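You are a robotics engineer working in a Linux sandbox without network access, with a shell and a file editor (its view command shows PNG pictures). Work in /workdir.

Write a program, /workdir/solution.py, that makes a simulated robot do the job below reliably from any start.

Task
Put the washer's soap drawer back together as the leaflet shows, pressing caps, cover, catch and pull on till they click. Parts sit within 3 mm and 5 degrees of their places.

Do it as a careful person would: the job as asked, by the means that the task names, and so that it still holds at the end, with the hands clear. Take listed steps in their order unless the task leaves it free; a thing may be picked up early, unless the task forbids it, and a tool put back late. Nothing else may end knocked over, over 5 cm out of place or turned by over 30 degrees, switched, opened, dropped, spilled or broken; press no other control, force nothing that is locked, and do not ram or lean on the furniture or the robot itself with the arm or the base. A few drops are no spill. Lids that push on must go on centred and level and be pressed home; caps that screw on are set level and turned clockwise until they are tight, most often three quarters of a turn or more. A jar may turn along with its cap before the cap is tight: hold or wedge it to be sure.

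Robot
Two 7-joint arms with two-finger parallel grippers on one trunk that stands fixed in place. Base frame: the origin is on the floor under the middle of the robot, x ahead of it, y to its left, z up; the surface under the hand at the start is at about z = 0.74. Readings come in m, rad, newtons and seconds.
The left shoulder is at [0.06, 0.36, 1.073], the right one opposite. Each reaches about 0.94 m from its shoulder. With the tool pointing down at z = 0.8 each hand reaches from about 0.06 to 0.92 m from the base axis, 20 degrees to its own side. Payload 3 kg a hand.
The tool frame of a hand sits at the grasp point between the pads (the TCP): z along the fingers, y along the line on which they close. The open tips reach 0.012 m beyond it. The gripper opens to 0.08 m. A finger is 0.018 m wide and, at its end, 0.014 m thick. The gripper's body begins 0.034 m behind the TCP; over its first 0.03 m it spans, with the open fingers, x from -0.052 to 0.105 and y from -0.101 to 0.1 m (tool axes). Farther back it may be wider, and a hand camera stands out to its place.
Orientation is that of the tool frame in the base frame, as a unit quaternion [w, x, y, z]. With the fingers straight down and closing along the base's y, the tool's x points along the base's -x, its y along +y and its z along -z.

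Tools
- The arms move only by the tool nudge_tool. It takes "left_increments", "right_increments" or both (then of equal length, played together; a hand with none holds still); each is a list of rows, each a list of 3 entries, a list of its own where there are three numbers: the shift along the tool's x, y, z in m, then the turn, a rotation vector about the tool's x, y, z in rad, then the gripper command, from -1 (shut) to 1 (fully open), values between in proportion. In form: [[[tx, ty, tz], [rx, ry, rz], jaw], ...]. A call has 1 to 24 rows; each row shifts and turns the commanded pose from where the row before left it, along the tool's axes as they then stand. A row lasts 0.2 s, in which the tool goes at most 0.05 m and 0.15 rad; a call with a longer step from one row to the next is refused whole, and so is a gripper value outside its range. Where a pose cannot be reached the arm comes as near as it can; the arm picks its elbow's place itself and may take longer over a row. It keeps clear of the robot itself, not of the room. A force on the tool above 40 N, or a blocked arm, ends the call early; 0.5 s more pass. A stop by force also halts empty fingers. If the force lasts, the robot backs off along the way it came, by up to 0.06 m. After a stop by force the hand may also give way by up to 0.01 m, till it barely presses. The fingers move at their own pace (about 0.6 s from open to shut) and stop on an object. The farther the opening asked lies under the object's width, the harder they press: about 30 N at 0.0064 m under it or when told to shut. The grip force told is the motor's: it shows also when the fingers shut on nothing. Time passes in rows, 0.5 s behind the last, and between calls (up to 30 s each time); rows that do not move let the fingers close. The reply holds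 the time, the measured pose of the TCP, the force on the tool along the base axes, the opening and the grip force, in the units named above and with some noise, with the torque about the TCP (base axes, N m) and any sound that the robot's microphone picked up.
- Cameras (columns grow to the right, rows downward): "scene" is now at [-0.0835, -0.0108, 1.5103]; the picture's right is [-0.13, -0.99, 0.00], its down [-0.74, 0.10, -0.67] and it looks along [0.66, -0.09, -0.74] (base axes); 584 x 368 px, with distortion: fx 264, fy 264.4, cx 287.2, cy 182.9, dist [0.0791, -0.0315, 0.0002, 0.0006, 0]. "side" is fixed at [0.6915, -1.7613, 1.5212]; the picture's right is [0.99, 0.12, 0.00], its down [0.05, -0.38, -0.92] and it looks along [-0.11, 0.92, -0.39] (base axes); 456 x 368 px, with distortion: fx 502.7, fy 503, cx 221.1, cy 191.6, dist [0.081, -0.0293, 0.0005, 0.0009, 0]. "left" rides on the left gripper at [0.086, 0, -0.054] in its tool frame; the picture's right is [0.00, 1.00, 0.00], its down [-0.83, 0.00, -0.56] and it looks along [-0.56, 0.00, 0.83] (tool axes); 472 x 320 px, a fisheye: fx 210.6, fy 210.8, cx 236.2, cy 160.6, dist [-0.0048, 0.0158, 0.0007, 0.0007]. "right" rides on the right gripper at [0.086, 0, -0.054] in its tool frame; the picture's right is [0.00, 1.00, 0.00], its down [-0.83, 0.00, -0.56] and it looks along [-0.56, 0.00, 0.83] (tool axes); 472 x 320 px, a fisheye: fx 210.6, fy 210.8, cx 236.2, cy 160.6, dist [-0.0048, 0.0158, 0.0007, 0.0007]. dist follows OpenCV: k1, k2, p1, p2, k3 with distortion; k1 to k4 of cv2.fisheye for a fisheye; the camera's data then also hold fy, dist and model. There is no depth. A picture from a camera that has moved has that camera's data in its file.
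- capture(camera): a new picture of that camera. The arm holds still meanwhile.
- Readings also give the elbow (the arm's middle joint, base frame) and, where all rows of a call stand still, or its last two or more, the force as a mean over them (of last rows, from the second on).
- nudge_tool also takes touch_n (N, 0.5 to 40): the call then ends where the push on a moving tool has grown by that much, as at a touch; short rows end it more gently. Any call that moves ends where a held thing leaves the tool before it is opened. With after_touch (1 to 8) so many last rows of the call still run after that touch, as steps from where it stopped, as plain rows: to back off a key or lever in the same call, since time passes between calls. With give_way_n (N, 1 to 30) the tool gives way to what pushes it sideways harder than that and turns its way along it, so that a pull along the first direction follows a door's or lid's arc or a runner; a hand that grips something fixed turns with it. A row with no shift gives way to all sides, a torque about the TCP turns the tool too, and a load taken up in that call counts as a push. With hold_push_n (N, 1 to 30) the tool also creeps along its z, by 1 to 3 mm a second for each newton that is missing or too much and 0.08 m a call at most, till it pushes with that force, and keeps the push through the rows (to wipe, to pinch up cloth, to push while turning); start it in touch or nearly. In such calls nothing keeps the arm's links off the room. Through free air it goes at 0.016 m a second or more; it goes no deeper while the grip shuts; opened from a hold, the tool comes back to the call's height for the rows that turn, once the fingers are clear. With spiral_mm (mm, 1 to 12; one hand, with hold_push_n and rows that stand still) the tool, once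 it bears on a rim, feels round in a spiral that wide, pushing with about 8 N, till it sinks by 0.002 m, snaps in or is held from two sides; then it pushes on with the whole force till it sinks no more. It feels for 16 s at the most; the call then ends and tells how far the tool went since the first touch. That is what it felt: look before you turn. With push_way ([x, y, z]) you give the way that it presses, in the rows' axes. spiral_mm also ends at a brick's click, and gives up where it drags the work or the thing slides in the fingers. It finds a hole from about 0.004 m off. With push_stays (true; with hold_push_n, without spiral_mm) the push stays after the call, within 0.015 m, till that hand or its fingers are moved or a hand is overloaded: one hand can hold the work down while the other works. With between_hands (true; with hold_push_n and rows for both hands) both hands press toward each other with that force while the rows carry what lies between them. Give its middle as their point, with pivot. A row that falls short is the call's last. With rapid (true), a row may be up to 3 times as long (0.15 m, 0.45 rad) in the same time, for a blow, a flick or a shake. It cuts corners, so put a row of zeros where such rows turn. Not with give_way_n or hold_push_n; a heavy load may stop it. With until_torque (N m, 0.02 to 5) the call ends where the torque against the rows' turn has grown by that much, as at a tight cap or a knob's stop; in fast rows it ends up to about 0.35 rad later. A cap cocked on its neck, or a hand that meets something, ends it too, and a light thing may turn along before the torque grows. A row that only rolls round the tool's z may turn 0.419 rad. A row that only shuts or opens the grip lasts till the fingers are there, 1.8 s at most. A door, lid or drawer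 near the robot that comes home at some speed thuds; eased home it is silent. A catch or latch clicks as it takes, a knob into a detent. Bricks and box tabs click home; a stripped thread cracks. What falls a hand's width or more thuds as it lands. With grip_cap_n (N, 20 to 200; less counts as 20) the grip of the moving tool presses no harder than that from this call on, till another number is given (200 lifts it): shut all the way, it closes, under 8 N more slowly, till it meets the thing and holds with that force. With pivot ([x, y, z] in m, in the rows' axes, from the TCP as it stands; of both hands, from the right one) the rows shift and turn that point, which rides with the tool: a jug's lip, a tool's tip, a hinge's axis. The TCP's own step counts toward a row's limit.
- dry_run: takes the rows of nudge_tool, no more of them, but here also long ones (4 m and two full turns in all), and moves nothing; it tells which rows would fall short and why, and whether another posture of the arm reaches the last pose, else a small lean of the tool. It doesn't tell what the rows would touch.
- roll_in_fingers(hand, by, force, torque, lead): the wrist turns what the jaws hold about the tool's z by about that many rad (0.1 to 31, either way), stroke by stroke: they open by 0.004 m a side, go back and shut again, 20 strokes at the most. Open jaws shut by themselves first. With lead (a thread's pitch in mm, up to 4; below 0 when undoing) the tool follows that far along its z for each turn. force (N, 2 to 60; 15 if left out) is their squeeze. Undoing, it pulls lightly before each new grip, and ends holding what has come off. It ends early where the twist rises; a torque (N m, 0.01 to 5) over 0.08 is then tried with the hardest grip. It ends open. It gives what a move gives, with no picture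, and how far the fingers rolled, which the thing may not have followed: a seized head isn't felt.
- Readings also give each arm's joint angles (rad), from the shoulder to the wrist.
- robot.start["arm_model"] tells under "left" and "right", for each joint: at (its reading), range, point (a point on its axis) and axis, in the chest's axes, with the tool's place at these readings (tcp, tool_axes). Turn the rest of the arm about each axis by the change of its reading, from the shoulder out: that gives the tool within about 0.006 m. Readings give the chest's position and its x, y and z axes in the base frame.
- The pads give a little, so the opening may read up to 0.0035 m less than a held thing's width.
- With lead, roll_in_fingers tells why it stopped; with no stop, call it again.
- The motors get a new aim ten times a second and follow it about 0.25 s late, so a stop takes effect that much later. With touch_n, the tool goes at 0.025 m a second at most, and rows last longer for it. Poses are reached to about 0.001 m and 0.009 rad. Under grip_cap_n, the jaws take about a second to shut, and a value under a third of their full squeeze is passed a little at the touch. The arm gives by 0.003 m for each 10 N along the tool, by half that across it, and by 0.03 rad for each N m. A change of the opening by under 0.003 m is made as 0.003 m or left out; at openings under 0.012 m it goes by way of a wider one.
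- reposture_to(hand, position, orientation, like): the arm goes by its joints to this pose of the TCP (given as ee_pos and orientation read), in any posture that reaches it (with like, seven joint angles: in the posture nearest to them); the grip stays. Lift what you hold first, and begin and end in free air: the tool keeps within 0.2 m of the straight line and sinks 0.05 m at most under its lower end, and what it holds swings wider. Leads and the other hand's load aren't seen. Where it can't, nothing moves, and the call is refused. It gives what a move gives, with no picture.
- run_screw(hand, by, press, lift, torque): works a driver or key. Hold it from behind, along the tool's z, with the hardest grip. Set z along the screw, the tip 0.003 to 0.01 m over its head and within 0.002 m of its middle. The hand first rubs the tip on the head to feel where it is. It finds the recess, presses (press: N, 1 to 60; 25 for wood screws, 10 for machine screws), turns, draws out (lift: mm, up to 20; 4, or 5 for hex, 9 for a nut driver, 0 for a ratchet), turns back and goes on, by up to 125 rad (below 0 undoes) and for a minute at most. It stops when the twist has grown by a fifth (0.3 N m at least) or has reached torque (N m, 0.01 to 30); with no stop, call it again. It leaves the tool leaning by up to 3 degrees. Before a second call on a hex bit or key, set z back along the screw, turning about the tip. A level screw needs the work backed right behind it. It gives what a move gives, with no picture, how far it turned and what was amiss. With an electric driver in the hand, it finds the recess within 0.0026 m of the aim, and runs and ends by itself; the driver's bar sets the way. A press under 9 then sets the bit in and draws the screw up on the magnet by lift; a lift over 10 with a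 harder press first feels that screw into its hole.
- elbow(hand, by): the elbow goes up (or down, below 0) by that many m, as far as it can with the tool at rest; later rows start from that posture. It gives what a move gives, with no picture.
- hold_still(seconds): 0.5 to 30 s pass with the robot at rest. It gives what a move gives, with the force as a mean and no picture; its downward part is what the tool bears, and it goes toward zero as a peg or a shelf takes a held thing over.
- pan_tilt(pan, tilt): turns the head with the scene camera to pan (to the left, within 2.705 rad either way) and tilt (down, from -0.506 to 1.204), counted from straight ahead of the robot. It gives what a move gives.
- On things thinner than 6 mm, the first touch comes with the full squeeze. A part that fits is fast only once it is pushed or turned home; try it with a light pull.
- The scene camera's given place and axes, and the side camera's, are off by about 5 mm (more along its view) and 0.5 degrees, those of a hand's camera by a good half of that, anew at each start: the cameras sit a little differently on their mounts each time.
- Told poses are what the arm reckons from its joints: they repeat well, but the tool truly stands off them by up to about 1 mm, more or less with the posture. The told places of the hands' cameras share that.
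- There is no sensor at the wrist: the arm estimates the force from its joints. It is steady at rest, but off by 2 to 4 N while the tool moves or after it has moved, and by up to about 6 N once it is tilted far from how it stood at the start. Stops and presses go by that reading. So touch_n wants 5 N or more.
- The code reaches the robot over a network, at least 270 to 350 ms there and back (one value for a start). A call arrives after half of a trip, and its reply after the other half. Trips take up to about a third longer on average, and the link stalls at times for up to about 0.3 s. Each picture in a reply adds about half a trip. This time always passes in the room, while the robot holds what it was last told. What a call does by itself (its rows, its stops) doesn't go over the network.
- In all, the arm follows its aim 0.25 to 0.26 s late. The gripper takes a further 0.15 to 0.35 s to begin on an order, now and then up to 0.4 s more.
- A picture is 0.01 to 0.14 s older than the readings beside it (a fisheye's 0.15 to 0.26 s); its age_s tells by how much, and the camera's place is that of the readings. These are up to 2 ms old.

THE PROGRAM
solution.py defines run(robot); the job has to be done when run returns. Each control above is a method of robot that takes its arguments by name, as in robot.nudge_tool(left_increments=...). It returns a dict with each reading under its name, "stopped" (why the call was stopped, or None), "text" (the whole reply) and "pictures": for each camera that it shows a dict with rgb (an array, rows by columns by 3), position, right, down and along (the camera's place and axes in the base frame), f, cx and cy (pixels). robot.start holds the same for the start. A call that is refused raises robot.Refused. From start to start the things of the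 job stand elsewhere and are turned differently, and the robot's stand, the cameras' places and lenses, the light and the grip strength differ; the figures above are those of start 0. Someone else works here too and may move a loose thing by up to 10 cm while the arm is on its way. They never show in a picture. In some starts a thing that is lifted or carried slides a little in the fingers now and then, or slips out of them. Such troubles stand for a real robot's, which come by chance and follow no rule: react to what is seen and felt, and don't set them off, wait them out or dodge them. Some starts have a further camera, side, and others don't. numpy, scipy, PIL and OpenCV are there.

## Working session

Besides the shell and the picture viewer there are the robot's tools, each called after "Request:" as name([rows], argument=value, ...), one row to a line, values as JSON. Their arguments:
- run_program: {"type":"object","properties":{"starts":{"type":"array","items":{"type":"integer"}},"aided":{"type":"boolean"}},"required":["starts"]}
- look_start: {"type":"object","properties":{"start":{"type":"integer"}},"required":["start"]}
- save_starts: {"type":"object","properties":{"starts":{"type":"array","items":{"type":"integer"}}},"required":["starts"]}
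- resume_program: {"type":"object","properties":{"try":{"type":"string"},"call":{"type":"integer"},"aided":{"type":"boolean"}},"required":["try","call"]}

Start 0 reads:
time: 0.0
left_ee_pos: [0.4067, 0.0558, 1.0506]
left_orientation: [0.0, 0.0, 1.0, 0.0]
left_ft_force: [0.0, 0.0, 0.0]
left_moment: [0.0, 0.0, 0.0]
left_opening: 0.08
left_grasp_force: 0.0
left_joint angles: [0.616, -0.236, 0.101, 2.386, 0.028, 0.99, 0.698]
left_elbow: [0.0601, 0.3499, 1.399]
right_ee_pos: [0.5124, -0.4447, 1.0056]
right_orientation: [0.0, 0.0, 1.0, 0.0]
right_ft_force: [0.0, 0.0, 0.0]
right_moment: [0.0, 0.0, 0.0]
right_opening: 0.08
right_grasp_force: 0.0
right_joint angles: [-0.188, -0.175, 0.003, 2.45, 0.0, 0.867, -0.187]
right_elbow: [0.086, -0.365, 1.399]
chest position: [0.0001, 0.0, 1.0728]
chest axes: [[1.0, 0.0004, 0.0], [-0.0004, 1.0, 0.0], [0.0, 0.0, 1.0]]
head pan, tilt: [-0.133, 0.836]
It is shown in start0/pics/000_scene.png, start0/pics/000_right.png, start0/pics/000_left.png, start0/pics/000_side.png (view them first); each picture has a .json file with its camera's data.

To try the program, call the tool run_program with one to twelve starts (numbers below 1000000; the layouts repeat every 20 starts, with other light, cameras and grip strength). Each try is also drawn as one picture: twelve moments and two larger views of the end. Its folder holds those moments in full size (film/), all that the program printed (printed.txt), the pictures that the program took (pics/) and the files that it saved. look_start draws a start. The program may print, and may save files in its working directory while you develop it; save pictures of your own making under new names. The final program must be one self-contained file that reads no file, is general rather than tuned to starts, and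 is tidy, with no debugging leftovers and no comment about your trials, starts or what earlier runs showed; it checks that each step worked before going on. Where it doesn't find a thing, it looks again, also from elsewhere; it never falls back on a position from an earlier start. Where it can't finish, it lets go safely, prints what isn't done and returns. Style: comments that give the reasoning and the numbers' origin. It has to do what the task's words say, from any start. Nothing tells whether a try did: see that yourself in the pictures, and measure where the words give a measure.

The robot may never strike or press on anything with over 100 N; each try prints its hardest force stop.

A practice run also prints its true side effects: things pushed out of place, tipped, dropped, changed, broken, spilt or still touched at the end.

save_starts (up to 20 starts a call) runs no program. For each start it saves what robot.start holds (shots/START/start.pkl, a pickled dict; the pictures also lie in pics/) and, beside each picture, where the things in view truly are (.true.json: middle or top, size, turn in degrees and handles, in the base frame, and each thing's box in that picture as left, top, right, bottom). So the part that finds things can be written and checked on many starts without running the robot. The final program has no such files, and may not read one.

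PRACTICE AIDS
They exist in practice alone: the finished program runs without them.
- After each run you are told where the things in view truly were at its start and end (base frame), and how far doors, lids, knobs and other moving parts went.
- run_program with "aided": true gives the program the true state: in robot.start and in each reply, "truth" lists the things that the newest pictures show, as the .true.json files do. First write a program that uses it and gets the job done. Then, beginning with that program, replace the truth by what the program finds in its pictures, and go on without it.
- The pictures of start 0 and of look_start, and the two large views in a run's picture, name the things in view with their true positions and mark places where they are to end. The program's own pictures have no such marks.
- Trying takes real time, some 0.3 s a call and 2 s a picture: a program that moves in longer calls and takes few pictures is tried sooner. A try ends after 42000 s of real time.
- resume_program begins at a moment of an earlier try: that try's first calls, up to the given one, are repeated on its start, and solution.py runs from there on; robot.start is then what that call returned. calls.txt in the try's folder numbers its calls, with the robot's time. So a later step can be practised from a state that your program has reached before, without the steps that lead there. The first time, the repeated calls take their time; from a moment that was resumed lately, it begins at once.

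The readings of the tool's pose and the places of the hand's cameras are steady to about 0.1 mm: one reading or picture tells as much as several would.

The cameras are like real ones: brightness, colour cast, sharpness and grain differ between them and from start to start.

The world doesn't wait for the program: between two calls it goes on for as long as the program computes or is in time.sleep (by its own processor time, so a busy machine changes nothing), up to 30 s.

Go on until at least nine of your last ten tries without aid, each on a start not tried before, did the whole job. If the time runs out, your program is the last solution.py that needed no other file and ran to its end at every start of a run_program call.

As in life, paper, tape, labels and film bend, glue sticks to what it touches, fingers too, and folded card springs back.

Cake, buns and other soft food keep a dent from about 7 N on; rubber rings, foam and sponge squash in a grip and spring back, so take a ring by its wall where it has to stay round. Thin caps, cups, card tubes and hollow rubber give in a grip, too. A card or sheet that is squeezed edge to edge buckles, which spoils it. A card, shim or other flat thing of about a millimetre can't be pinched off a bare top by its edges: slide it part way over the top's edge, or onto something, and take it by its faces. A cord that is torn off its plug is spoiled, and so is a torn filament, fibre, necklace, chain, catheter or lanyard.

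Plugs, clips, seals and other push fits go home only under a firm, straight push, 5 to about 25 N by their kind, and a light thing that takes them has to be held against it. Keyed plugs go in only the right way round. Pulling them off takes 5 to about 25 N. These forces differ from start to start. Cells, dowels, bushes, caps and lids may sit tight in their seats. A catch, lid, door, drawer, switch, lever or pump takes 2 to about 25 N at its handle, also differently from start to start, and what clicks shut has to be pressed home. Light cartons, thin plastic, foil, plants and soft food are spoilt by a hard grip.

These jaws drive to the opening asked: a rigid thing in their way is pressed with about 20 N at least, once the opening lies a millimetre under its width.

```bash
cd /workdir; ls -laR . | head -60; cat start0/pics/*.json; nproc; free -g; python3 -c "import sys, numpy, scipy, cv2, PIL; print(sys.version, numpy.__version__, scipy.__version__, cv2.__version__, PIL.__version__)"; pip list 2>/dev/null
```

```text
.:
total 16
drwxr-xr-x  4 agent agent 4096 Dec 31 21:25 .
drwxr-xr-x 22 root  root  4096 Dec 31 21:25 ..
drwxr-xr-x  2 agent agent 4096 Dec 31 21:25 pics
drwxr-xr-x  3 agent agent 4096 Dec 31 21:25 start0

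./pics:
total 8
drwxr-xr-x 2 agent agent 4096 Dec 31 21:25 .
drwxr-xr-x 4 agent agent 4096 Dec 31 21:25 ..

./start0:
total 12
drwxr-xr-x 3 agent agent 4096 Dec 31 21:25 .
drwxr-xr-x 4 agent agent 4096 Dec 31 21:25 ..
drwxr-xr-x 2 agent agent 4096 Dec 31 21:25 pics

./start0/pics:
total 1008
drwxr-xr-x 2 agent agent   4096 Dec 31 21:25 .
drwxr-xr-x 3 agent agent   4096 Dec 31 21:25 ..
-rw-r--r-- 1 agent agent    272 Jan  1  1970 000_left.json
-rw-r--r-- 1 agent agent 245183 Jan  1  1970 000_left.png
-rw-r--r-- 1 agent agent    272 Jan  1  1970 000_right.json
-rw-r--r-- 1 agent agent 214908 Jan  1  1970 000_right.png
-rw-r--r-- 1 agent agent    277 Jan  1  1970 000_scene.json
-rw-r--r-- 1 agent agent 268107 Jan  1  1970 000_scene.png
-rw-r--r-- 1 agent agent    275 Jan  1  1970 000_side.json
-rw-r--r-- 1 agent agent 270749 Jan  1  1970 000_side.png
{"position": [0.3209, 0.0564, 1.1054], "right": [-0.0025, 1.0, -0.0001], "down": [0.8263, 0.0021, 0.5633], "along": [0.5633, 0.0014, -0.8263], "f": 210.6, "cx": 236.2, "cy": 160.6, "fy": 210.8, "dist": [-0.0048, 0.0158, 0.0007, 0.0007], "model": "fisheye", "age_s": 0.214}{"position": [0.4251, -0.4444, 1.0598], "right": [-0.0028, 1.0, 0.0004], "down": [0.8269, 0.0021, 0.5624], "along": [0.5624, 0.0019, -0.8269], "f": 210.6, "cx": 236.2, "cy": 160.6, "fy": 210.8, "dist": [-0.0048, 0.0158, 0.0007, 0.0007], "model": "fisheye", "age_s": 0.191}{"position": [-0.0835, -0.0108, 1.5103], "right": [-0.1319, -0.9913, 0.0], "down": [-0.7359, 0.0979, -0.67], "along": [0.6641, -0.0883, -0.7424], "f": 264.0, "cx": 287.2, "cy": 182.9, "fy": 264.4, "dist": [0.0791, -0.0315, 0.0002, 0.0006, 0], "model": "radial", "age_s": 0.045}{"position": [0.6915, -1.7613, 1.5212], "right": [0.9923, 0.1237, 0.0], "down": [0.0477, -0.3832, -0.9224], "along": [-0.1141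, 0.9154, -0.3861], "f": 502.7, "cx": 221.1, "cy": 191.6, "fy": 503.0, "dist": [0.081, -0.0293, 0.0005, 0.0009, 0], "model": "radial", "age_s": 0.048}2
               total        used        free      shared  buff/cache   available
Mem:               3           0           3           0           0           3
Swap:              0           0           0
3.13.15 (main, Aug  5 2026, 12:25:43) [GCC 15.3.0] 2.3.5 1.16.1 4.12.0 12.3.0
```

View /workdir/start0/pics/000_scene.png

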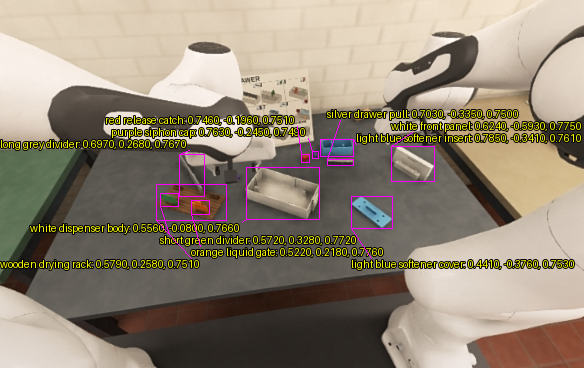

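View /workdir/start0/pics/000_right.png

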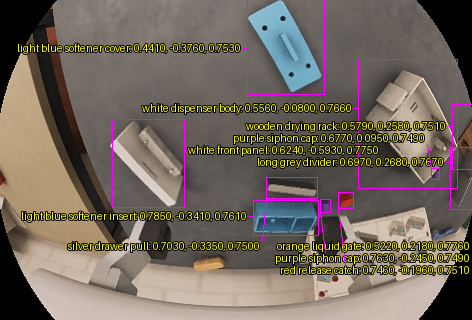

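View /workdir/start0/pics/000_left.png

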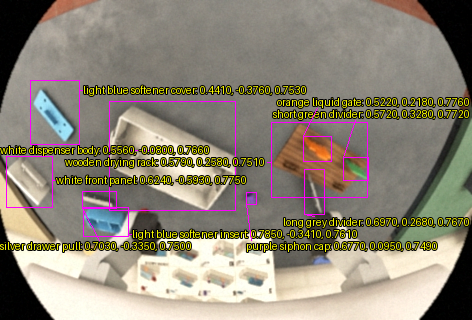

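View /workdir/start0/pics/000_side.png

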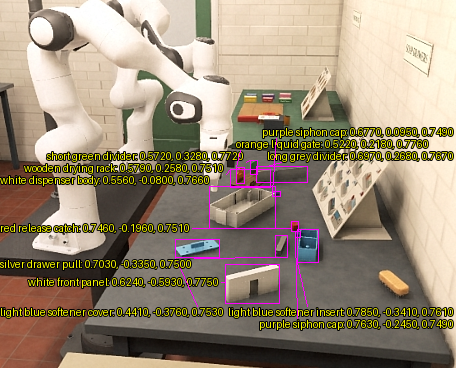

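Request:
save_starts(starts=[0,1,2,3,4,5,6,7,8,9,10,11,12,13,14,15,16,17,18,19])

```text
shots/0: start.pkl, pics/000_scene.true.json, pics/000_right.true.json, pics/000_left.true.json, pics/000_side.true.json
shots/1: start.pkl, pics/000_scene.true.json, pics/000_right.true.json, pics/000_left.true.json, pics/000_side.true.json
shots/2: start.pkl, pics/000_scene.true.json, pics/000_right.true.json, pics/000_left.true.json, pics/000_side.true.json
shots/3: start.pkl, pics/000_scene.true.json, pics/000_right.true.json, pics/000_left.true.json, pics/000_side.true.json
shots/4: start.pkl, pics/000_scene.true.json, pics/000_right.true.json, pics/000_left.true.json
shots/5: start.pkl, pics/000_scene.true.json, pics/000_right.true.json, pics/000_left.true.json, pics/000_side.true.json
shots/6: start.pkl, pics/000_scene.true.json, pics/000_right.true.json, pics/000_left.true.json, pics/000_side.true.json
shots/7: start.pkl, pics/000_scene.true.json, pics/000_right.true.json, pics/000_left.true.json, pics/000_side.true.json
shots/8: start.pkl, pics/000_scene.true.json, pics/000_right.true.json, pics/000_left.true.json, pics/000_side.true.json
shots/9: start.pkl, pics/000_scene.true.json, pics/000_right.true.json, pics/000_left.true.json, pics/000_side.true.json
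shots/10: start.pkl, pics/000_scene.true.json, pics/000_right.true.json, pics/000_left.true.json
shots/11: start.pkl, pics/000_scene.true.json, pics/000_right.true.json, pics/000_left.true.json
shots/12: start.pkl, pics/000_scene.true.json, pics/000_right.true.json, pics/000_left.true.json, pics/000_side.true.json
shots/13: start.pkl, pics/000_scene.true.json, pics/000_right.true.json, pics/000_left.true.json, pics/000_side.true.json
shots/14: start.pkl, pics/000_scene.true.json, pics/000_right.true.json, pics/000_left.true.json, pics/000_side.true.json
shots/15: start.pkl, pics/000_scene.true.json, pics/000_right.true.json, pics/000_left.true.json, pics/000_side.true.json
shots/16: start.pkl, pics/000_scene.true.json, pics/000_right.true.json, pics/000_left.true.json, pics/000_side.true.json
shots/17: start.pkl, pics/000_scene.true.json, pics/000_right.true.json, pics/000_left.true.json, pics/000_side.true.json
shots/18: start.pkl, pics/000_scene.true.json, pics/000_right.true.json, pics/000_left.true.json, pics/000_side.true.json
shots/19: start.pkl, pics/000_scene.true.json, pics/000_right.true.json, pics/000_left.true.json, pics/000_side.true.json
```

```bash
cd /workdir; ls shots/0 shots/0/pics; cat shots/0/pics/000_scene.true.json; echo; python3 -c "
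import pickle, numpy as np
d=pickle.load(open('shots/0/start.pkl','rb'))
for k,v in d.items():
    if k=='pictures':
        for c,p in v.items(): print(c,{a:(b if a!='rgb' else b.shape) for a,b in p.items()})
    else: print(k,repr(v))
"
```

```text
shots/0:
pics
start.pkl

shots/0/pics:
000_left.json
000_left.png
000_left.true.json
000_right.json
000_right.png
000_right.true.json
000_scene.json
000_scene.png
000_scene.true.json
000_side.json
000_side.png
000_side.true.json
{"time_s": 0.0, "things": [{"name": "white dispenser body", "centre": [0.556, -0.08, 0.766], "size": [0.249, 0.125, 0.052], "yaw": -121.0, "tilt": 0, "foot_top_z": [0.74, 0.792], "box": [246, 167, 319, 219]}, {"name": "long grey divider", "centre": [0.697, 0.268, 0.767], "size": [0.232, 0.015, 0.046], "yaw": -153.0, "tilt": 3, "foot_top_z": [0.74, 0.793], "box": [179, 154, 204, 196]}, {"name": "short green divider", "centre": [0.572, 0.328, 0.772], "size": [0.004, 0.056, 0.051], "yaw": -25.0, "tilt": 0, "foot_top_z": [0.746, 0.797], "box": [160, 193, 178, 206]}, {"name": "orange liquid gate", "centre": [0.522, 0.218, 0.776], "size": [0.004, 0.056, 0.06], "yaw": -25.0, "tilt": 1, "foot_top_z": [0.745, 0.806], "box": [191, 200, 209, 214]}, {"name": "light blue softener insert", "centre": [0.785, -0.341, 0.761], "size": [0.132, 0.056, 0.042], "yaw": 85.0, "tilt": 0, "foot_top_z": [0.74, 0.782], "box": [320, 139, 353, 156]}, {"name": "white front panel", "centre": [0.624, -0.593, 0.775], "size": [0.038, 0.15, 0.071], "yaw": 121.0, "tilt": 0, "foot_top_z": [0.74, 0.811], "box": [391, 146, 434, 181]}, {"name": "purple siphon cap", "centre": [0.763, -0.245, 0.749], "size": [0.018, 0.018, 0.027], "yaw": 9.0, "tilt": 90, "foot_top_z": [0.74, 0.758], "box": [312, 151, 318, 158]}, {"name": "purple siphon cap",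 "centre": [0.677, 0.095, 0.749], "size": [0.018, 0.018, 0.027], "yaw": -158.0, "tilt": 90, "foot_top_z": [0.74, 0.758]}, {"name": "light blue softener cover", "centre": [0.441, -0.376, 0.753], "size": [0.132, 0.055, 0.026], "yaw": 33.0, "tilt": 0, "foot_top_z": [0.74, 0.766], "box": [351, 196, 392, 228]}, {"name": "red release catch", "centre": [0.746, -0.196, 0.751], "size": [0.03, 0.02, 0.022], "yaw": -72.0, "tilt": 0, "foot_top_z": [0.74, 0.762], "box": [301, 154, 309, 162]}, {"name": "silver drawer pull", "centre": [0.703, -0.335, 0.75], "size": [0.017, 0.104, 0.02], "yaw": 169.0, "tilt": 0, "foot_top_z": [0.74, 0.76], "box": [327, 159, 353, 165]}, {"name": "wooden drying rack", "centre": [0.579, 0.258, 0.751], "size": [0.22, 0.11, 0.022], "yaw": -115.0, "tilt": 0, "foot_top_z": [0.74, 0.762], "box": [156, 184, 226, 220]}]}
stopped None
text 'time: 0.0\nleft_ee_pos: [0.4067, 0.0558, 1.0506]\nleft_orientation: [0.0, 0.0, 1.0, 0.0]\nleft_ft_force: [0.0, 0.0, 0.0]\nleft_moment: [0.0, 0.0, 0.0]\nleft_opening: 0.08\nleft_grasp_force: 0.0\nleft_joint angles: [0.616, -0.236, 0.101, 2.386, 0.028, 0.99, 0.698]\nleft_elbow: [0.0601, 0.3499, 1.399]\nright_ee_pos: [0.5124, -0.4447, 1.0056]\nright_orientation: [0.0, 0.0, 1.0, 0.0]\nright_ft_force: [0.0, 0.0, 0.0]\nright_moment: [0.0, 0.0, 0.0]\nright_opening: 0.08\nright_grasp_force: 0.0\nright_joint angles: [-0.188, -0.175, 0.003, 2.45, 0.0, 0.867, -0.187]\nright_elbow: [0.086, -0.365, 1.399]\nchest position: [0.0001, 0.0, 1.0728]\nchest axes: [[1.0, 0.0004, 0.0], [-0.0004, 1.0, 0.0], [0.0, 0.0, 1.0]]\nhead pan, tilt: [-0.133, 0.836]'
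time 0.0
left_ee_pos [0.4067, 0.0558, 1.0506]
left_orientation [0.0, 0.0, 1.0, 0.0]
left_ft_force [0.0, 0.0, 0.0]
left_moment [0.0, 0.0, 0.0]
left_opening 0.08
left_grasp_force 0.0
left_joint angles [0.616, -0.236, 0.101, 2.386, 0.028, 0.99, 0.698]
left_elbow [0.0601, 0.3499, 1.399]
right_ee_pos [0.5124, -0.4447, 1.0056]
right_orientation [0.0, 0.0, 1.0, 0.0]
right_ft_force [0.0, 0.0, 0.0]
right_moment [0.0, 0.0, 0.0]
right_opening 0.08
right_grasp_force 0.0
right_joint angles [-0.188, -0.175, 0.003, 2.45, 0.0, 0.867, -0.187]
right_elbow [0.086, -0.365, 1.399]
chest position [0.0001, 0.0, 1.0728]
chest axes [[1.0, 0.0004, 0.0], [-0.0004, 1.0, 0.0], [0.0, 0.0, 1.0]]
head pan, tilt [-0.133, 0.836]
scene {'position': array([-0.0835, -0.0108,  1.5103]), 'right': array([-0.1319, -0.9913,  0.    ]), 'down': array([-0.7359,  0.0979, -0.67  ]), 'along': array([ 0.6641, -0.0883, -0.7424]), 'f': 264.0, 'cx': 287.2, 'cy': 182.9, 'fy': 264.4, 'dist': array([ 0.0791, -0.0315,  0.0002,  0.0006,  0.    ]), 'model': 'radial', 'age_s': 0.045, 'rgb': (368, 584, 3)}
right {'position': array([ 0.4251, -0.4444,  1.0598]), 'right': array([-2.8e-03,  1.0e+00,  4.0e-04]), 'down': array([0.8269, 0.0021, 0.5624]), 'along': array([ 0.5624,  0.0019, -0.8269]), 'f': 210.6, 'cx': 236.2, 'cy': 160.6, 'fy': 210.8, 'dist': array([-0.0048,  0.0158,  0.0007,  0.0007]), 'model': 'fisheye', 'age_s': 0.191, 'rgb': (320, 472, 3)}
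left {'position': array([0.3209, 0.0564, 1.1054]), 'right': array([-2.5e-03,  1.0e+00, -1.0e-04]), 'down': array([0.8263, 0.0021, 0.5633]), 'along': array([ 0.5633,  0.0014, -0.8263]), 'f': 210.6, 'cx': 236.2, 'cy': 160.6, 'fy': 210.8, 'dist': array([-0.0048,  0.0158,  0.0007,  0.0007]), 'model': 'fisheye', 'age_s': 0.214, 'rgb': (320, 472, 3)}
side {'position': array([ 0.6915, -1.7613,  1.5212]), 'right': array([0.9923, 0.1237, 0.    ]), 'down': array([ 0.0477, -0.3832, -0.9224]), 'along': array([-0.1141,  0.9154, -0.3861]), 'f': 502.7, 'cx': 221.1, 'cy': 191.6, 'fy': 503.0, 'dist': array([ 0.081 , -0.0293,  0.0005,  0.0009,  0.    ]), 'model': 'radial', 'age_s': 0.048, 'rgb': (368, 456, 3)}
arm_model {'left': {'at': [0.61575, -0.23562, 0.10088, 2.38656, 0.0281, 0.98943, 0.69848], 'range': [[-2.86234, 2.86234], [-1.72788, 1.72788], [-2.86234, 2.86234], [0.10472, 3.03687], [-2.86234, 2.86234], [-0.57596, 3.12414], [-3.64774, 2.07694]], 'point': [[0.06, 0.36, 0.0], [0.06, 0.36, 0.0], [-0.0002, 0.4026, 0.3073], [0.0601, 0.3497, 0.3264], [0.3391, 0.1125, 0.1845], [0.3391, 0.1125, 0.1845], [0.4066, 0.0558, 0.0776]], 'axis': [[0.0, 0.0, -1.0], [0.5776, 0.8163, 0.0], [0.1905, -0.1348, -0.9724], [0.6546, 0.7556, 0.0235], [-0.6401, 0.5375, 0.549], [0.643, 0.7659, 0.0], [-0.0002, 0.0002, 1.0]], 'slides': [False, False, False, False, False, False, False], 'tcp': [0.4066, 0.0558, -0.0224], 'tool_axes': [[-1.0, 0.0, -0.0002], [0.0, 1.0, -0.0002], [0.0002, -0.0002, -1.0]]}, 'right': {'at': [-0.18884, -0.17418, 0.00332, 2.44974, 0.00087, 0.86656, -0.1864], 'range': [[-2.86234, 2.86234], [-1.72788, 1.72788], [-2.86234, 2.86234], [0.10472, 3.03687], [-2.86234, 2.86234], [-0.57596, 3.12414], [-3.64774, 2.07694]], 'point': [[0.06, -0.36, 0.0], [0.06, -0.36, 0.0], [0.0062, -0.3497, 0.3112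], [0.0861, -0.3647, 0.3255], [0.4261, -0.4286, 0.1396], [0.4261, -0.4286, 0.1396], [0.5125, -0.4449, 0.0325]], 'axis': [[0.0, 0.0, 1.0], [0.1877, 0.9822, 0.0], [-0.1702, 0.0325, 0.9849], [0.1845, 0.9828, -0.0006], [0.7486, -0.1409, -0.6479], [0.185, 0.9827, 0.0], [-0.0006, 0.0001, -1.0]], 'slides': [False, False, False, False, False, False, False], 'tcp': [0.5124, -0.4449, -0.0675], 'tool_axes': [[-1.0, -0.0004, 0.0006], [-0.0004, 1.0, 0.0001], [-0.0006, 0.0001, -1.0]]}}
```

```bash
cd /workdir; python3 -c "
import json,glob
for s in range(20):
    th={}
    out=[]
    for f in sorted(glob.glob(f'shots/{s}/pics/*.true.json')):
        for t in json.load(open(f))['things']:
            k=(t['name'],tuple(t['centre']))
            th[k]=t
    print('== start',s)
    for k,t in sorted(th.items()):
        print('  ',t['name'].ljust(28),t['centre'],t['size'],t['yaw'],t['tilt'],t['foot_top_z'],{a:b for a,b in t.items() if a not in ('name','centre','size','yaw','tilt','foot_top_z','box')} or '')
" > /tmp/all.txt; head -150 /tmp/all.txt
```

```text
== start 0
   light blue softener cover    [0.441, -0.376, 0.753] [0.132, 0.055, 0.026] 33.0 0 [0.74, 0.766] 
   light blue softener insert   [0.785, -0.341, 0.761] [0.132, 0.056, 0.042] 85.0 0 [0.74, 0.782] 
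   long grey divider            [0.697, 0.268, 0.767] [0.232, 0.015, 0.046] -153.0 3 [0.74, 0.793] 
   orange liquid gate           [0.522, 0.218, 0.776] [0.004, 0.056, 0.06] -25.0 1 [0.745, 0.806] 
   purple siphon cap            [0.677, 0.095, 0.749] [0.018, 0.018, 0.027] -158.0 90 [0.74, 0.758] 
   purple siphon cap            [0.763, -0.245, 0.749] [0.018, 0.018, 0.027] 9.0 90 [0.74, 0.758] 
   red release catch            [0.746, -0.196, 0.751] [0.03, 0.02, 0.022] -72.0 0 [0.74, 0.762] 
   short green divider          [0.572, 0.328, 0.772] [0.004, 0.056, 0.051] -25.0 0 [0.746, 0.797] 
   silver drawer pull           [0.703, -0.335, 0.75] [0.017, 0.104, 0.02] 169.0 0 [0.74, 0.76] 
   white dispenser body         [0.556, -0.08, 0.766] [0.249, 0.125, 0.052] -121.0 0 [0.74, 0.792] 
   white front panel            [0.624, -0.593, 0.775] [0.038, 0.15, 0.071] 121.0 0 [0.74, 0.811] 
   wooden drying rack           [0.579, 0.258, 0.751] [0.22, 0.11, 0.022] -115.0 0 [0.74, 0.762] 
== start 1
   light blue softener cover    [0.859, -0.381, 0.753] [0.132, 0.055, 0.026] -164.0 0 [0.74, 0.766] 
   light blue softener insert   [0.588, -0.365, 0.761] [0.132, 0.056, 0.042] -63.0 0 [0.74, 0.782] 
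   long grey divider            [0.776, 0.401, 0.763] [0.232, 0.015, 0.046] 108.0 0 [0.74, 0.786] 
   orange liquid gate           [0.557, 0.228, 0.776] [0.004, 0.056, 0.06] -23.0 1 [0.745, 0.806] 
   purple siphon cap            [0.751, -0.147, 0.749] [0.018, 0.018, 0.027] 72.0 90 [0.74, 0.758] 
   purple siphon cap            [0.811, -0.31, 0.749] [0.018, 0.018, 0.027] 0.0 90 [0.74, 0.758] 
   red release catch            [0.742, 0.186, 0.751] [0.03, 0.02, 0.022] -73.0 0 [0.74, 0.762] 
   short green divider          [0.604, 0.339, 0.772] [0.004, 0.056, 0.051] -23.0 0 [0.746, 0.797] 
   silver drawer pull           [0.747, -0.011, 0.75] [0.017, 0.104, 0.02] 102.0 0 [0.74, 0.76] 
   white dispenser body         [0.556, -0.001, 0.766] [0.249, 0.125, 0.052] -83.0 0 [0.74, 0.792] 
   white front panel            [0.701, -0.255, 0.775] [0.038, 0.15, 0.071] -89.0 0 [0.74, 0.811] 
   wooden drying rack           [0.613, 0.27, 0.751] [0.22, 0.11, 0.022] -113.0 0 [0.74, 0.762] 
== start 2
   light blue softener cover    [0.709, -0.382, 0.753] [0.132, 0.055, 0.026] 153.0 0 [0.74, 0.766] 
   light blue softener insert   [0.409, -0.298, 0.761] [0.132, 0.056, 0.042] 9.0 0 [0.74, 0.782] 
   long grey divider            [0.476, 0.298, 0.763] [0.232, 0.015, 0.046] 105.0 0 [0.74, 0.786] 
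   orange liquid gate           [0.64, 0.086, 0.776] [0.004, 0.056, 0.06] 0.0 1 [0.745, 0.806] 
   purple siphon cap            [0.77, 0.124, 0.749] [0.018, 0.018, 0.027] -174.0 90 [0.74, 0.758] 
   purple siphon cap            [0.901, 0.159, 0.749] [0.018, 0.018, 0.027] 127.0 90 [0.74, 0.758] 
   red release catch            [0.739, -0.256, 0.751] [0.03, 0.02, 0.022] -3.0 0 [0.74, 0.762] 
   short green divider          [0.64, 0.206, 0.772] [0.004, 0.056, 0.051] 0.0 0 [0.746, 0.797] 
   silver drawer pull           [0.662, -0.222, 0.75] [0.017, 0.104, 0.02] -3.0 0 [0.74, 0.76] 
   white dispenser body         [0.488, -0.101, 0.766] [0.249, 0.125, 0.052] -118.0 0 [0.74, 0.792] 
   white front panel            [0.615, -0.53, 0.775] [0.038, 0.15, 0.071] -143.0 0 [0.74, 0.811] 
   wooden drying rack           [0.675, 0.146, 0.751] [0.22, 0.11, 0.022] -90.0 0 [0.74, 0.762] 
== start 3
   light blue softener cover    [0.825, -0.456, 0.753] [0.132, 0.055, 0.026] 170.0 0 [0.74, 0.766] 
   light blue softener insert   [0.788, -0.601, 0.761] [0.132, 0.056, 0.042] 15.0 0 [0.74, 0.782] 
   long grey divider            [0.576, 0.4, 0.763] [0.232, 0.015, 0.046] -60.0 0 [0.74, 0.786] 
   orange liquid gate           [0.74, 0.151, 0.776] [0.004, 0.056, 0.06] 19.0 1 [0.745, 0.806] 
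   purple siphon cap            [0.633, -0.205, 0.749] [0.018, 0.018, 0.027] 123.0 90 [0.74, 0.758] 
   purple siphon cap            [0.802, -0.243, 0.749] [0.018, 0.018, 0.027] 146.0 90 [0.74, 0.758] 
   red release catch            [0.697, -0.326, 0.751] [0.03, 0.02, 0.022] -147.0 0 [0.74, 0.762] 
   short green divider          [0.7, 0.264, 0.772] [0.004, 0.056, 0.051] 19.0 0 [0.746, 0.797] 
   silver drawer pull           [0.768, -0.152, 0.75] [0.017, 0.104, 0.02] -16.0 0 [0.74, 0.76] 
   white dispenser body         [0.587, -0.049, 0.766] [0.249, 0.125, 0.052] -156.0 0 [0.74, 0.792] 
   white front panel            [0.582, -0.315, 0.775] [0.038, 0.15, 0.071] -119.0 0 [0.74, 0.811] 
   wooden drying rack           [0.753, 0.219, 0.751] [0.22, 0.11, 0.022] -71.0 0 [0.74, 0.762] 
== start 4
   light blue softener cover    [0.845, -0.277, 0.753] [0.132, 0.055, 0.026] 159.0 0 [0.74, 0.766] 
   light blue softener insert   [0.674, -0.275, 0.761] [0.132, 0.056, 0.042] -103.0 0 [0.74, 0.782] 
   long grey divider            [0.68, 0.152, 0.763] [0.232, 0.015, 0.046] -5.0 0 [0.74, 0.786] 
   orange liquid gate           [0.649, 0.281, 0.776] [0.004, 0.056, 0.06] 10.0 1 [0.745, 0.806] 
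   purple siphon cap            [0.789, 0.072, 0.749] [0.018, 0.018, 0.027] 73.0 90 [0.74, 0.758] 
   purple siphon cap            [0.83, 0.225, 0.749] [0.018, 0.018, 0.027] 30.0 90 [0.74, 0.758] 
   red release catch            [0.76, -0.191, 0.751] [0.03, 0.02, 0.022] -169.0 0 [0.74, 0.762] 
   short green divider          [0.627, 0.399, 0.772] [0.004, 0.056, 0.051] 10.0 0 [0.746, 0.797] 
   silver drawer pull           [0.549, -0.189, 0.75] [0.017, 0.104, 0.02] -28.0 0 [0.74, 0.76] 
   white dispenser body         [0.615, 0.001, 0.766] [0.249, 0.125, 0.052] -26.0 0 [0.74, 0.792] 
   white front panel            [0.696, -0.464, 0.775] [0.038, 0.15, 0.071] 157.0 0 [0.74, 0.811] 
   wooden drying rack           [0.672, 0.346, 0.751] [0.22, 0.11, 0.022] -80.0 0 [0.74, 0.762] 
== start 5
   light blue softener cover    [0.802, -0.289, 0.753] [0.132, 0.055, 0.026] 3.0 0 [0.74, 0.766] 
   light blue softener insert   [0.433, -0.275, 0.761] [0.132, 0.056, 0.042] -164.0 0 [0.74, 0.782] 
   long grey divider            [0.784, 0.31, 0.763] [0.232, 0.015, 0.046] -93.0 0 [0.74, 0.786] 
   orange liquid gate           [0.63, 0.29, 0.776] [0.004, 0.056, 0.06] 0.0 1 [0.745, 0.806] 
   purple siphon cap            [0.508, 0.394, 0.749] [0.018, 0.018, 0.027] -133.0 90 [0.74, 0.758] 
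   purple siphon cap            [0.664, 0.075, 0.749] [0.018, 0.018, 0.027] -14.0 90 [0.74, 0.758] 
   red release catch            [0.705, -0.01, 0.751] [0.03, 0.02, 0.022] -168.0 0 [0.74, 0.762] 
   short green divider          [0.63, 0.41, 0.772] [0.004, 0.056, 0.051] 0.0 0 [0.746, 0.797] 
   silver drawer pull           [0.73, -0.134, 0.75] [0.017, 0.104, 0.02] 136.0 0 [0.74, 0.76] 
   white dispenser body         [0.476, -0.058, 0.766] [0.249, 0.125, 0.052] 52.0 0 [0.74, 0.792] 
   white front panel            [0.765, -0.411, 0.775] [0.038, 0.15, 0.071] -75.0 0 [0.74, 0.811] 
   wooden drying rack           [0.665, 0.35, 0.751] [0.22, 0.11, 0.022] -90.0 0 [0.74, 0.762] 
== start 6
   light blue softener cover    [0.734, -0.23, 0.753] [0.132, 0.055, 0.026] -119.0 0 [0.74, 0.766] 
   light blue softener insert   [0.537, -0.253, 0.761] [0.132, 0.056, 0.042] -115.0 0 [0.74, 0.782] 
   long grey divider            [0.542, 0.394, 0.763] [0.232, 0.015, 0.046] 83.0 0 [0.74, 0.786] 
   orange liquid gate           [0.641, 0.327, 0.776] [0.004, 0.056, 0.06] 14.0 1 [0.745, 0.806] 
   purple siphon cap            [0.773, 0.26, 0.749] [0.018, 0.018, 0.027] -63.0 90 [0.74, 0.758] 
   purple siphon cap            [0.794, 0.043, 0.749] [0.018, 0.018, 0.027] 67.0 90 [0.74, 0.758] 
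   red release catch            [0.793, 0.111, 0.751] [0.03, 0.02, 0.022] -153.0 0 [0.74, 0.762] 
   short green divider          [0.611, 0.443, 0.772] [0.004, 0.056, 0.051] 14.0 0 [0.746, 0.797] 
   silver drawer pull           [0.473, -0.082, 0.75] [0.017, 0.104, 0.02] 58.0 0 [0.74, 0.76] 
   white dispenser body         [0.61, 0.121, 0.766] [0.249, 0.125, 0.052] -17.0 0 [0.74, 0.792] 
   white front panel            [0.614, -0.424, 0.775] [0.038, 0.15, 0.071] 179.0 0 [0.74, 0.811] 
   wooden drying rack           [0.66, 0.394, 0.751] [0.22, 0.11, 0.022] -76.0 0 [0.74, 0.762] 
== start 7
   leaflet                      [0.94, -0.04, 0.873] [0.42, 0.193, 0.265] -96.0 0 [0.74, 1.005] 
   light blue softener cover    [0.699, -0.369, 0.753] [0.132, 0.055, 0.026] 109.0 0 [0.74, 0.766] 
   light blue softener insert   [0.463, -0.188, 0.761] [0.132, 0.056, 0.042] 28.0 0 [0.74, 0.782] 
   long grey divider            [0.425, 0.167, 0.763] [0.232, 0.015, 0.046] -111.0 0 [0.74, 0.786] 
   orange liquid gate           [0.635, 0.242, 0.776] [0.004, 0.056, 0.06] -3.0 1 [0.745, 0.806] 
   purple siphon cap            [0.693, -0.018, 0.749] [0.018, 0.018, 0.027] 40.0 90 [0.74, 0.758] 
   purple siphon cap            [0.713, 0.149, 0.749] [0.018, 0.018, 0.027] -21.0 90 [0.74, 0.758] 
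   red release catch            [0.742, -0.198, 0.751] [0.03, 0.02, 0.022] 34.0 0 [0.74, 0.762] 
   short green divider          [0.641, 0.362, 0.772] [0.004, 0.056, 0.051] -3.0 0 [0.746, 0.797] 
   silver drawer pull           [0.77, -0.029, 0.75] [0.017, 0.104, 0.02] 33.0 0 [0.74, 0.76] 
   white dispenser body         [0.58, 0.015, 0.766] [0.249, 0.125, 0.052] -89.0 0 [0.74, 0.792] 
   white front panel            [0.539, -0.546, 0.775] [0.038, 0.15, 0.071] 26.0 0 [0.74, 0.811] 
   wooden drying rack           [0.673, 0.301, 0.751] [0.22, 0.11, 0.022] -93.0 0 [0.74, 0.762] 
== start 8
   light blue softener cover    [0.681, -0.341, 0.753] [0.132, 0.055, 0.026] 133.0 0 [0.74, 0.766] 
   light blue softener insert   [0.449, -0.366, 0.761] [0.132, 0.056, 0.042] -54.0 0 [0.74, 0.782] 
   long grey divider            [0.762, 0.231, 0.763] [0.232, 0.015, 0.046] 98.0 0 [0.74, 0.786] 
   orange liquid gate           [0.614, 0.227, 0.776] [0.004, 0.056, 0.06] 31.0 1 [0.745, 0.806] 
   purple siphon cap            [0.485, -0.104, 0.749] [0.018, 0.018, 0.027] 41.0 90 [0.74, 0.758] 
   purple siphon cap            [0.717, -0.034, 0.749] [0.018, 0.018, 0.027] -80.0 90 [0.74, 0.758] 
   red release catch            [0.67, -0.1, 0.751] [0.03, 0.02, 0.022] 87.0 0 [0.74, 0.762] 
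   short green divider          [0.553, 0.33, 0.772] [0.004, 0.056, 0.051] 31.0 0 [0.746, 0.797] 
   silver drawer pull           [0.641, -0.215, 0.75] [0.017, 0.104, 0.02] -44.0 0 [0.74, 0.76] 
   white dispenser body         [0.551, 0.006, 0.766] [0.249, 0.125, 0.052] -5.0 0 [0.74, 0.792] 
   white front panel            [0.783, -0.537, 0.775] [0.038, 0.15, 0.071] -119.0 0 [0.74, 0.811] 
   wooden drying rack           [0.613, 0.297, 0.751] [0.22, 0.11, 0.022] -59.0 0 [0.74, 0.762] 
== start 9
   light blue softener cover    [0.703, -0.45, 0.753] [0.132, 0.055, 0.026] -2.0 0 [0.74, 0.766] 
   light blue softener insert   [0.823, -0.335, 0.761] [0.132, 0.056, 0.042] 132.0 0 [0.74, 0.782] 
   long grey divider            [0.888, 0.142, 0.769] [0.232, 0.015, 0.046] -97.0 0 [0.746, 0.792] 
   orange liquid gate           [0.797, 0.103, 0.776] [0.004, 0.056, 0.06] -3.0 1 [0.745, 0.806] 
   purple siphon cap            [0.73, -0.361, 0.749] [0.018, 0.018, 0.027] -73.0 90 [0.74, 0.758] 
   purple siphon cap            [0.767, 0.004, 0.749] [0.018, 0.018, 0.027] 163.0 90 [0.74, 0.758] 
   red release catch            [0.807, -0.091, 0.751] [0.03, 0.02, 0.022] 116.0 0 [0.74, 0.762] 
   short green divider          [0.803, 0.224, 0.772] [0.004, 0.056, 0.051] -3.0 0 [0.746, 0.797] 
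   silver drawer pull           [0.858, -0.171, 0.75] [0.017, 0.104, 0.02] -114.0 0 [0.74, 0.76] 
   white dispenser body         [0.593, -0.13, 0.766] [0.249, 0.125, 0.052] 69.0 0 [0.74, 0.792] 
   white front panel            [0.725, -0.599, 0.775] [0.038, 0.15, 0.071] -100.0 0 [0.74, 0.811] 
== start 10
   light blue softener cover    [0.769, -0.3, 0.753] [0.132, 0.055, 0.026] -150.0 0 [0.74, 0.766] 
   light blue softener insert   [0.55, -0.453, 0.761] [0.132, 0.056, 0.042] -57.0 0 [0.74, 0.782] 
   long grey divider            [0.753, 0.421, 0.768] [0.232, 0.015, 0.046] -141.0 3 [0.74, 0.796] 
   orange liquid gate           [0.637, 0.303, 0.776] [0.004, 0.056, 0.06] -1.0 1 [0.745, 0.806] 
   purple siphon cap            [0.799, 0.178, 0.749] [0.018, 0.018, 0.027] -171.0 90 [0.74, 0.758] 
   purple siphon cap            [0.802, 0.22, 0.749] [0.018, 0.018, 0.027] 83.0 90 [0.74, 0.758] 
   red release catch            [0.623, -0.033, 0.751] [0.03, 0.02, 0.022] -124.0 0 [0.74, 0.762] 
   short green divider          [0.638, 0.424, 0.772] [0.004, 0.056, 0.051] -1.0 0 [0.746, 0.797] 
   silver drawer pull           [0.657, 0.185, 0.75] [0.017, 0.104, 0.02] -63.0 0 [0.74, 0.76] 
   white dispenser body         [0.494, 0.137, 0.766] [0.249, 0.125, 0.052] -76.0 0 [0.74, 0.792] 
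   white front panel            [0.515, -0.178, 0.775] [0.038, 0.15, 0.071] 20.0 0 [0.74, 0.811] 
   wooden drying rack           [0.673, 0.363, 0.751] [0.22, 0.11, 0.022] -91.0 0 [0.74, 0.762] 
== start 11
   light blue softener cover    [0.784, -0.142, 0.753] [0.132, 0.055, 0.026] -98.0 0 [0.74, 0.766] 
   light blue softener insert   [0.575, -0.245, 0.761] [0.132, 0.056, 0.042] 116.0 0 [0.74, 0.782] 
   long grey divider            [0.777, 0.266, 0.763] [0.232, 0.015, 0.046] 58.0 0 [0.74, 0.786] 
   orange liquid gate           [0.637, 0.318, 0.776] [0.004, 0.056, 0.06] -11.0 1 [0.745, 0.806] 
   purple siphon cap            [0.722, 0.112, 0.749] [0.018, 0.018, 0.027] 0.0 90 [0.74, 0.758] 
   purple siphon cap            [0.737, 0.045, 0.749] [0.018, 0.018, 0.027] -48.0 90 [0.74, 0.758] 
```

```bash
cd /workdir; mkdir -p w; python3 -c "
from PIL import Image
for g in range(2):
    W=Image.new('RGB',(584*3,368*4))
    for i in range(10):
        s=g*10+i
        W.paste(Image.open(f'shots/{s}/pics/000_scene.png'),((i%3)*584,(i//3)*368))
    W.save(f'w/scenes{g}.png')
"
```

```text
(no output)
```

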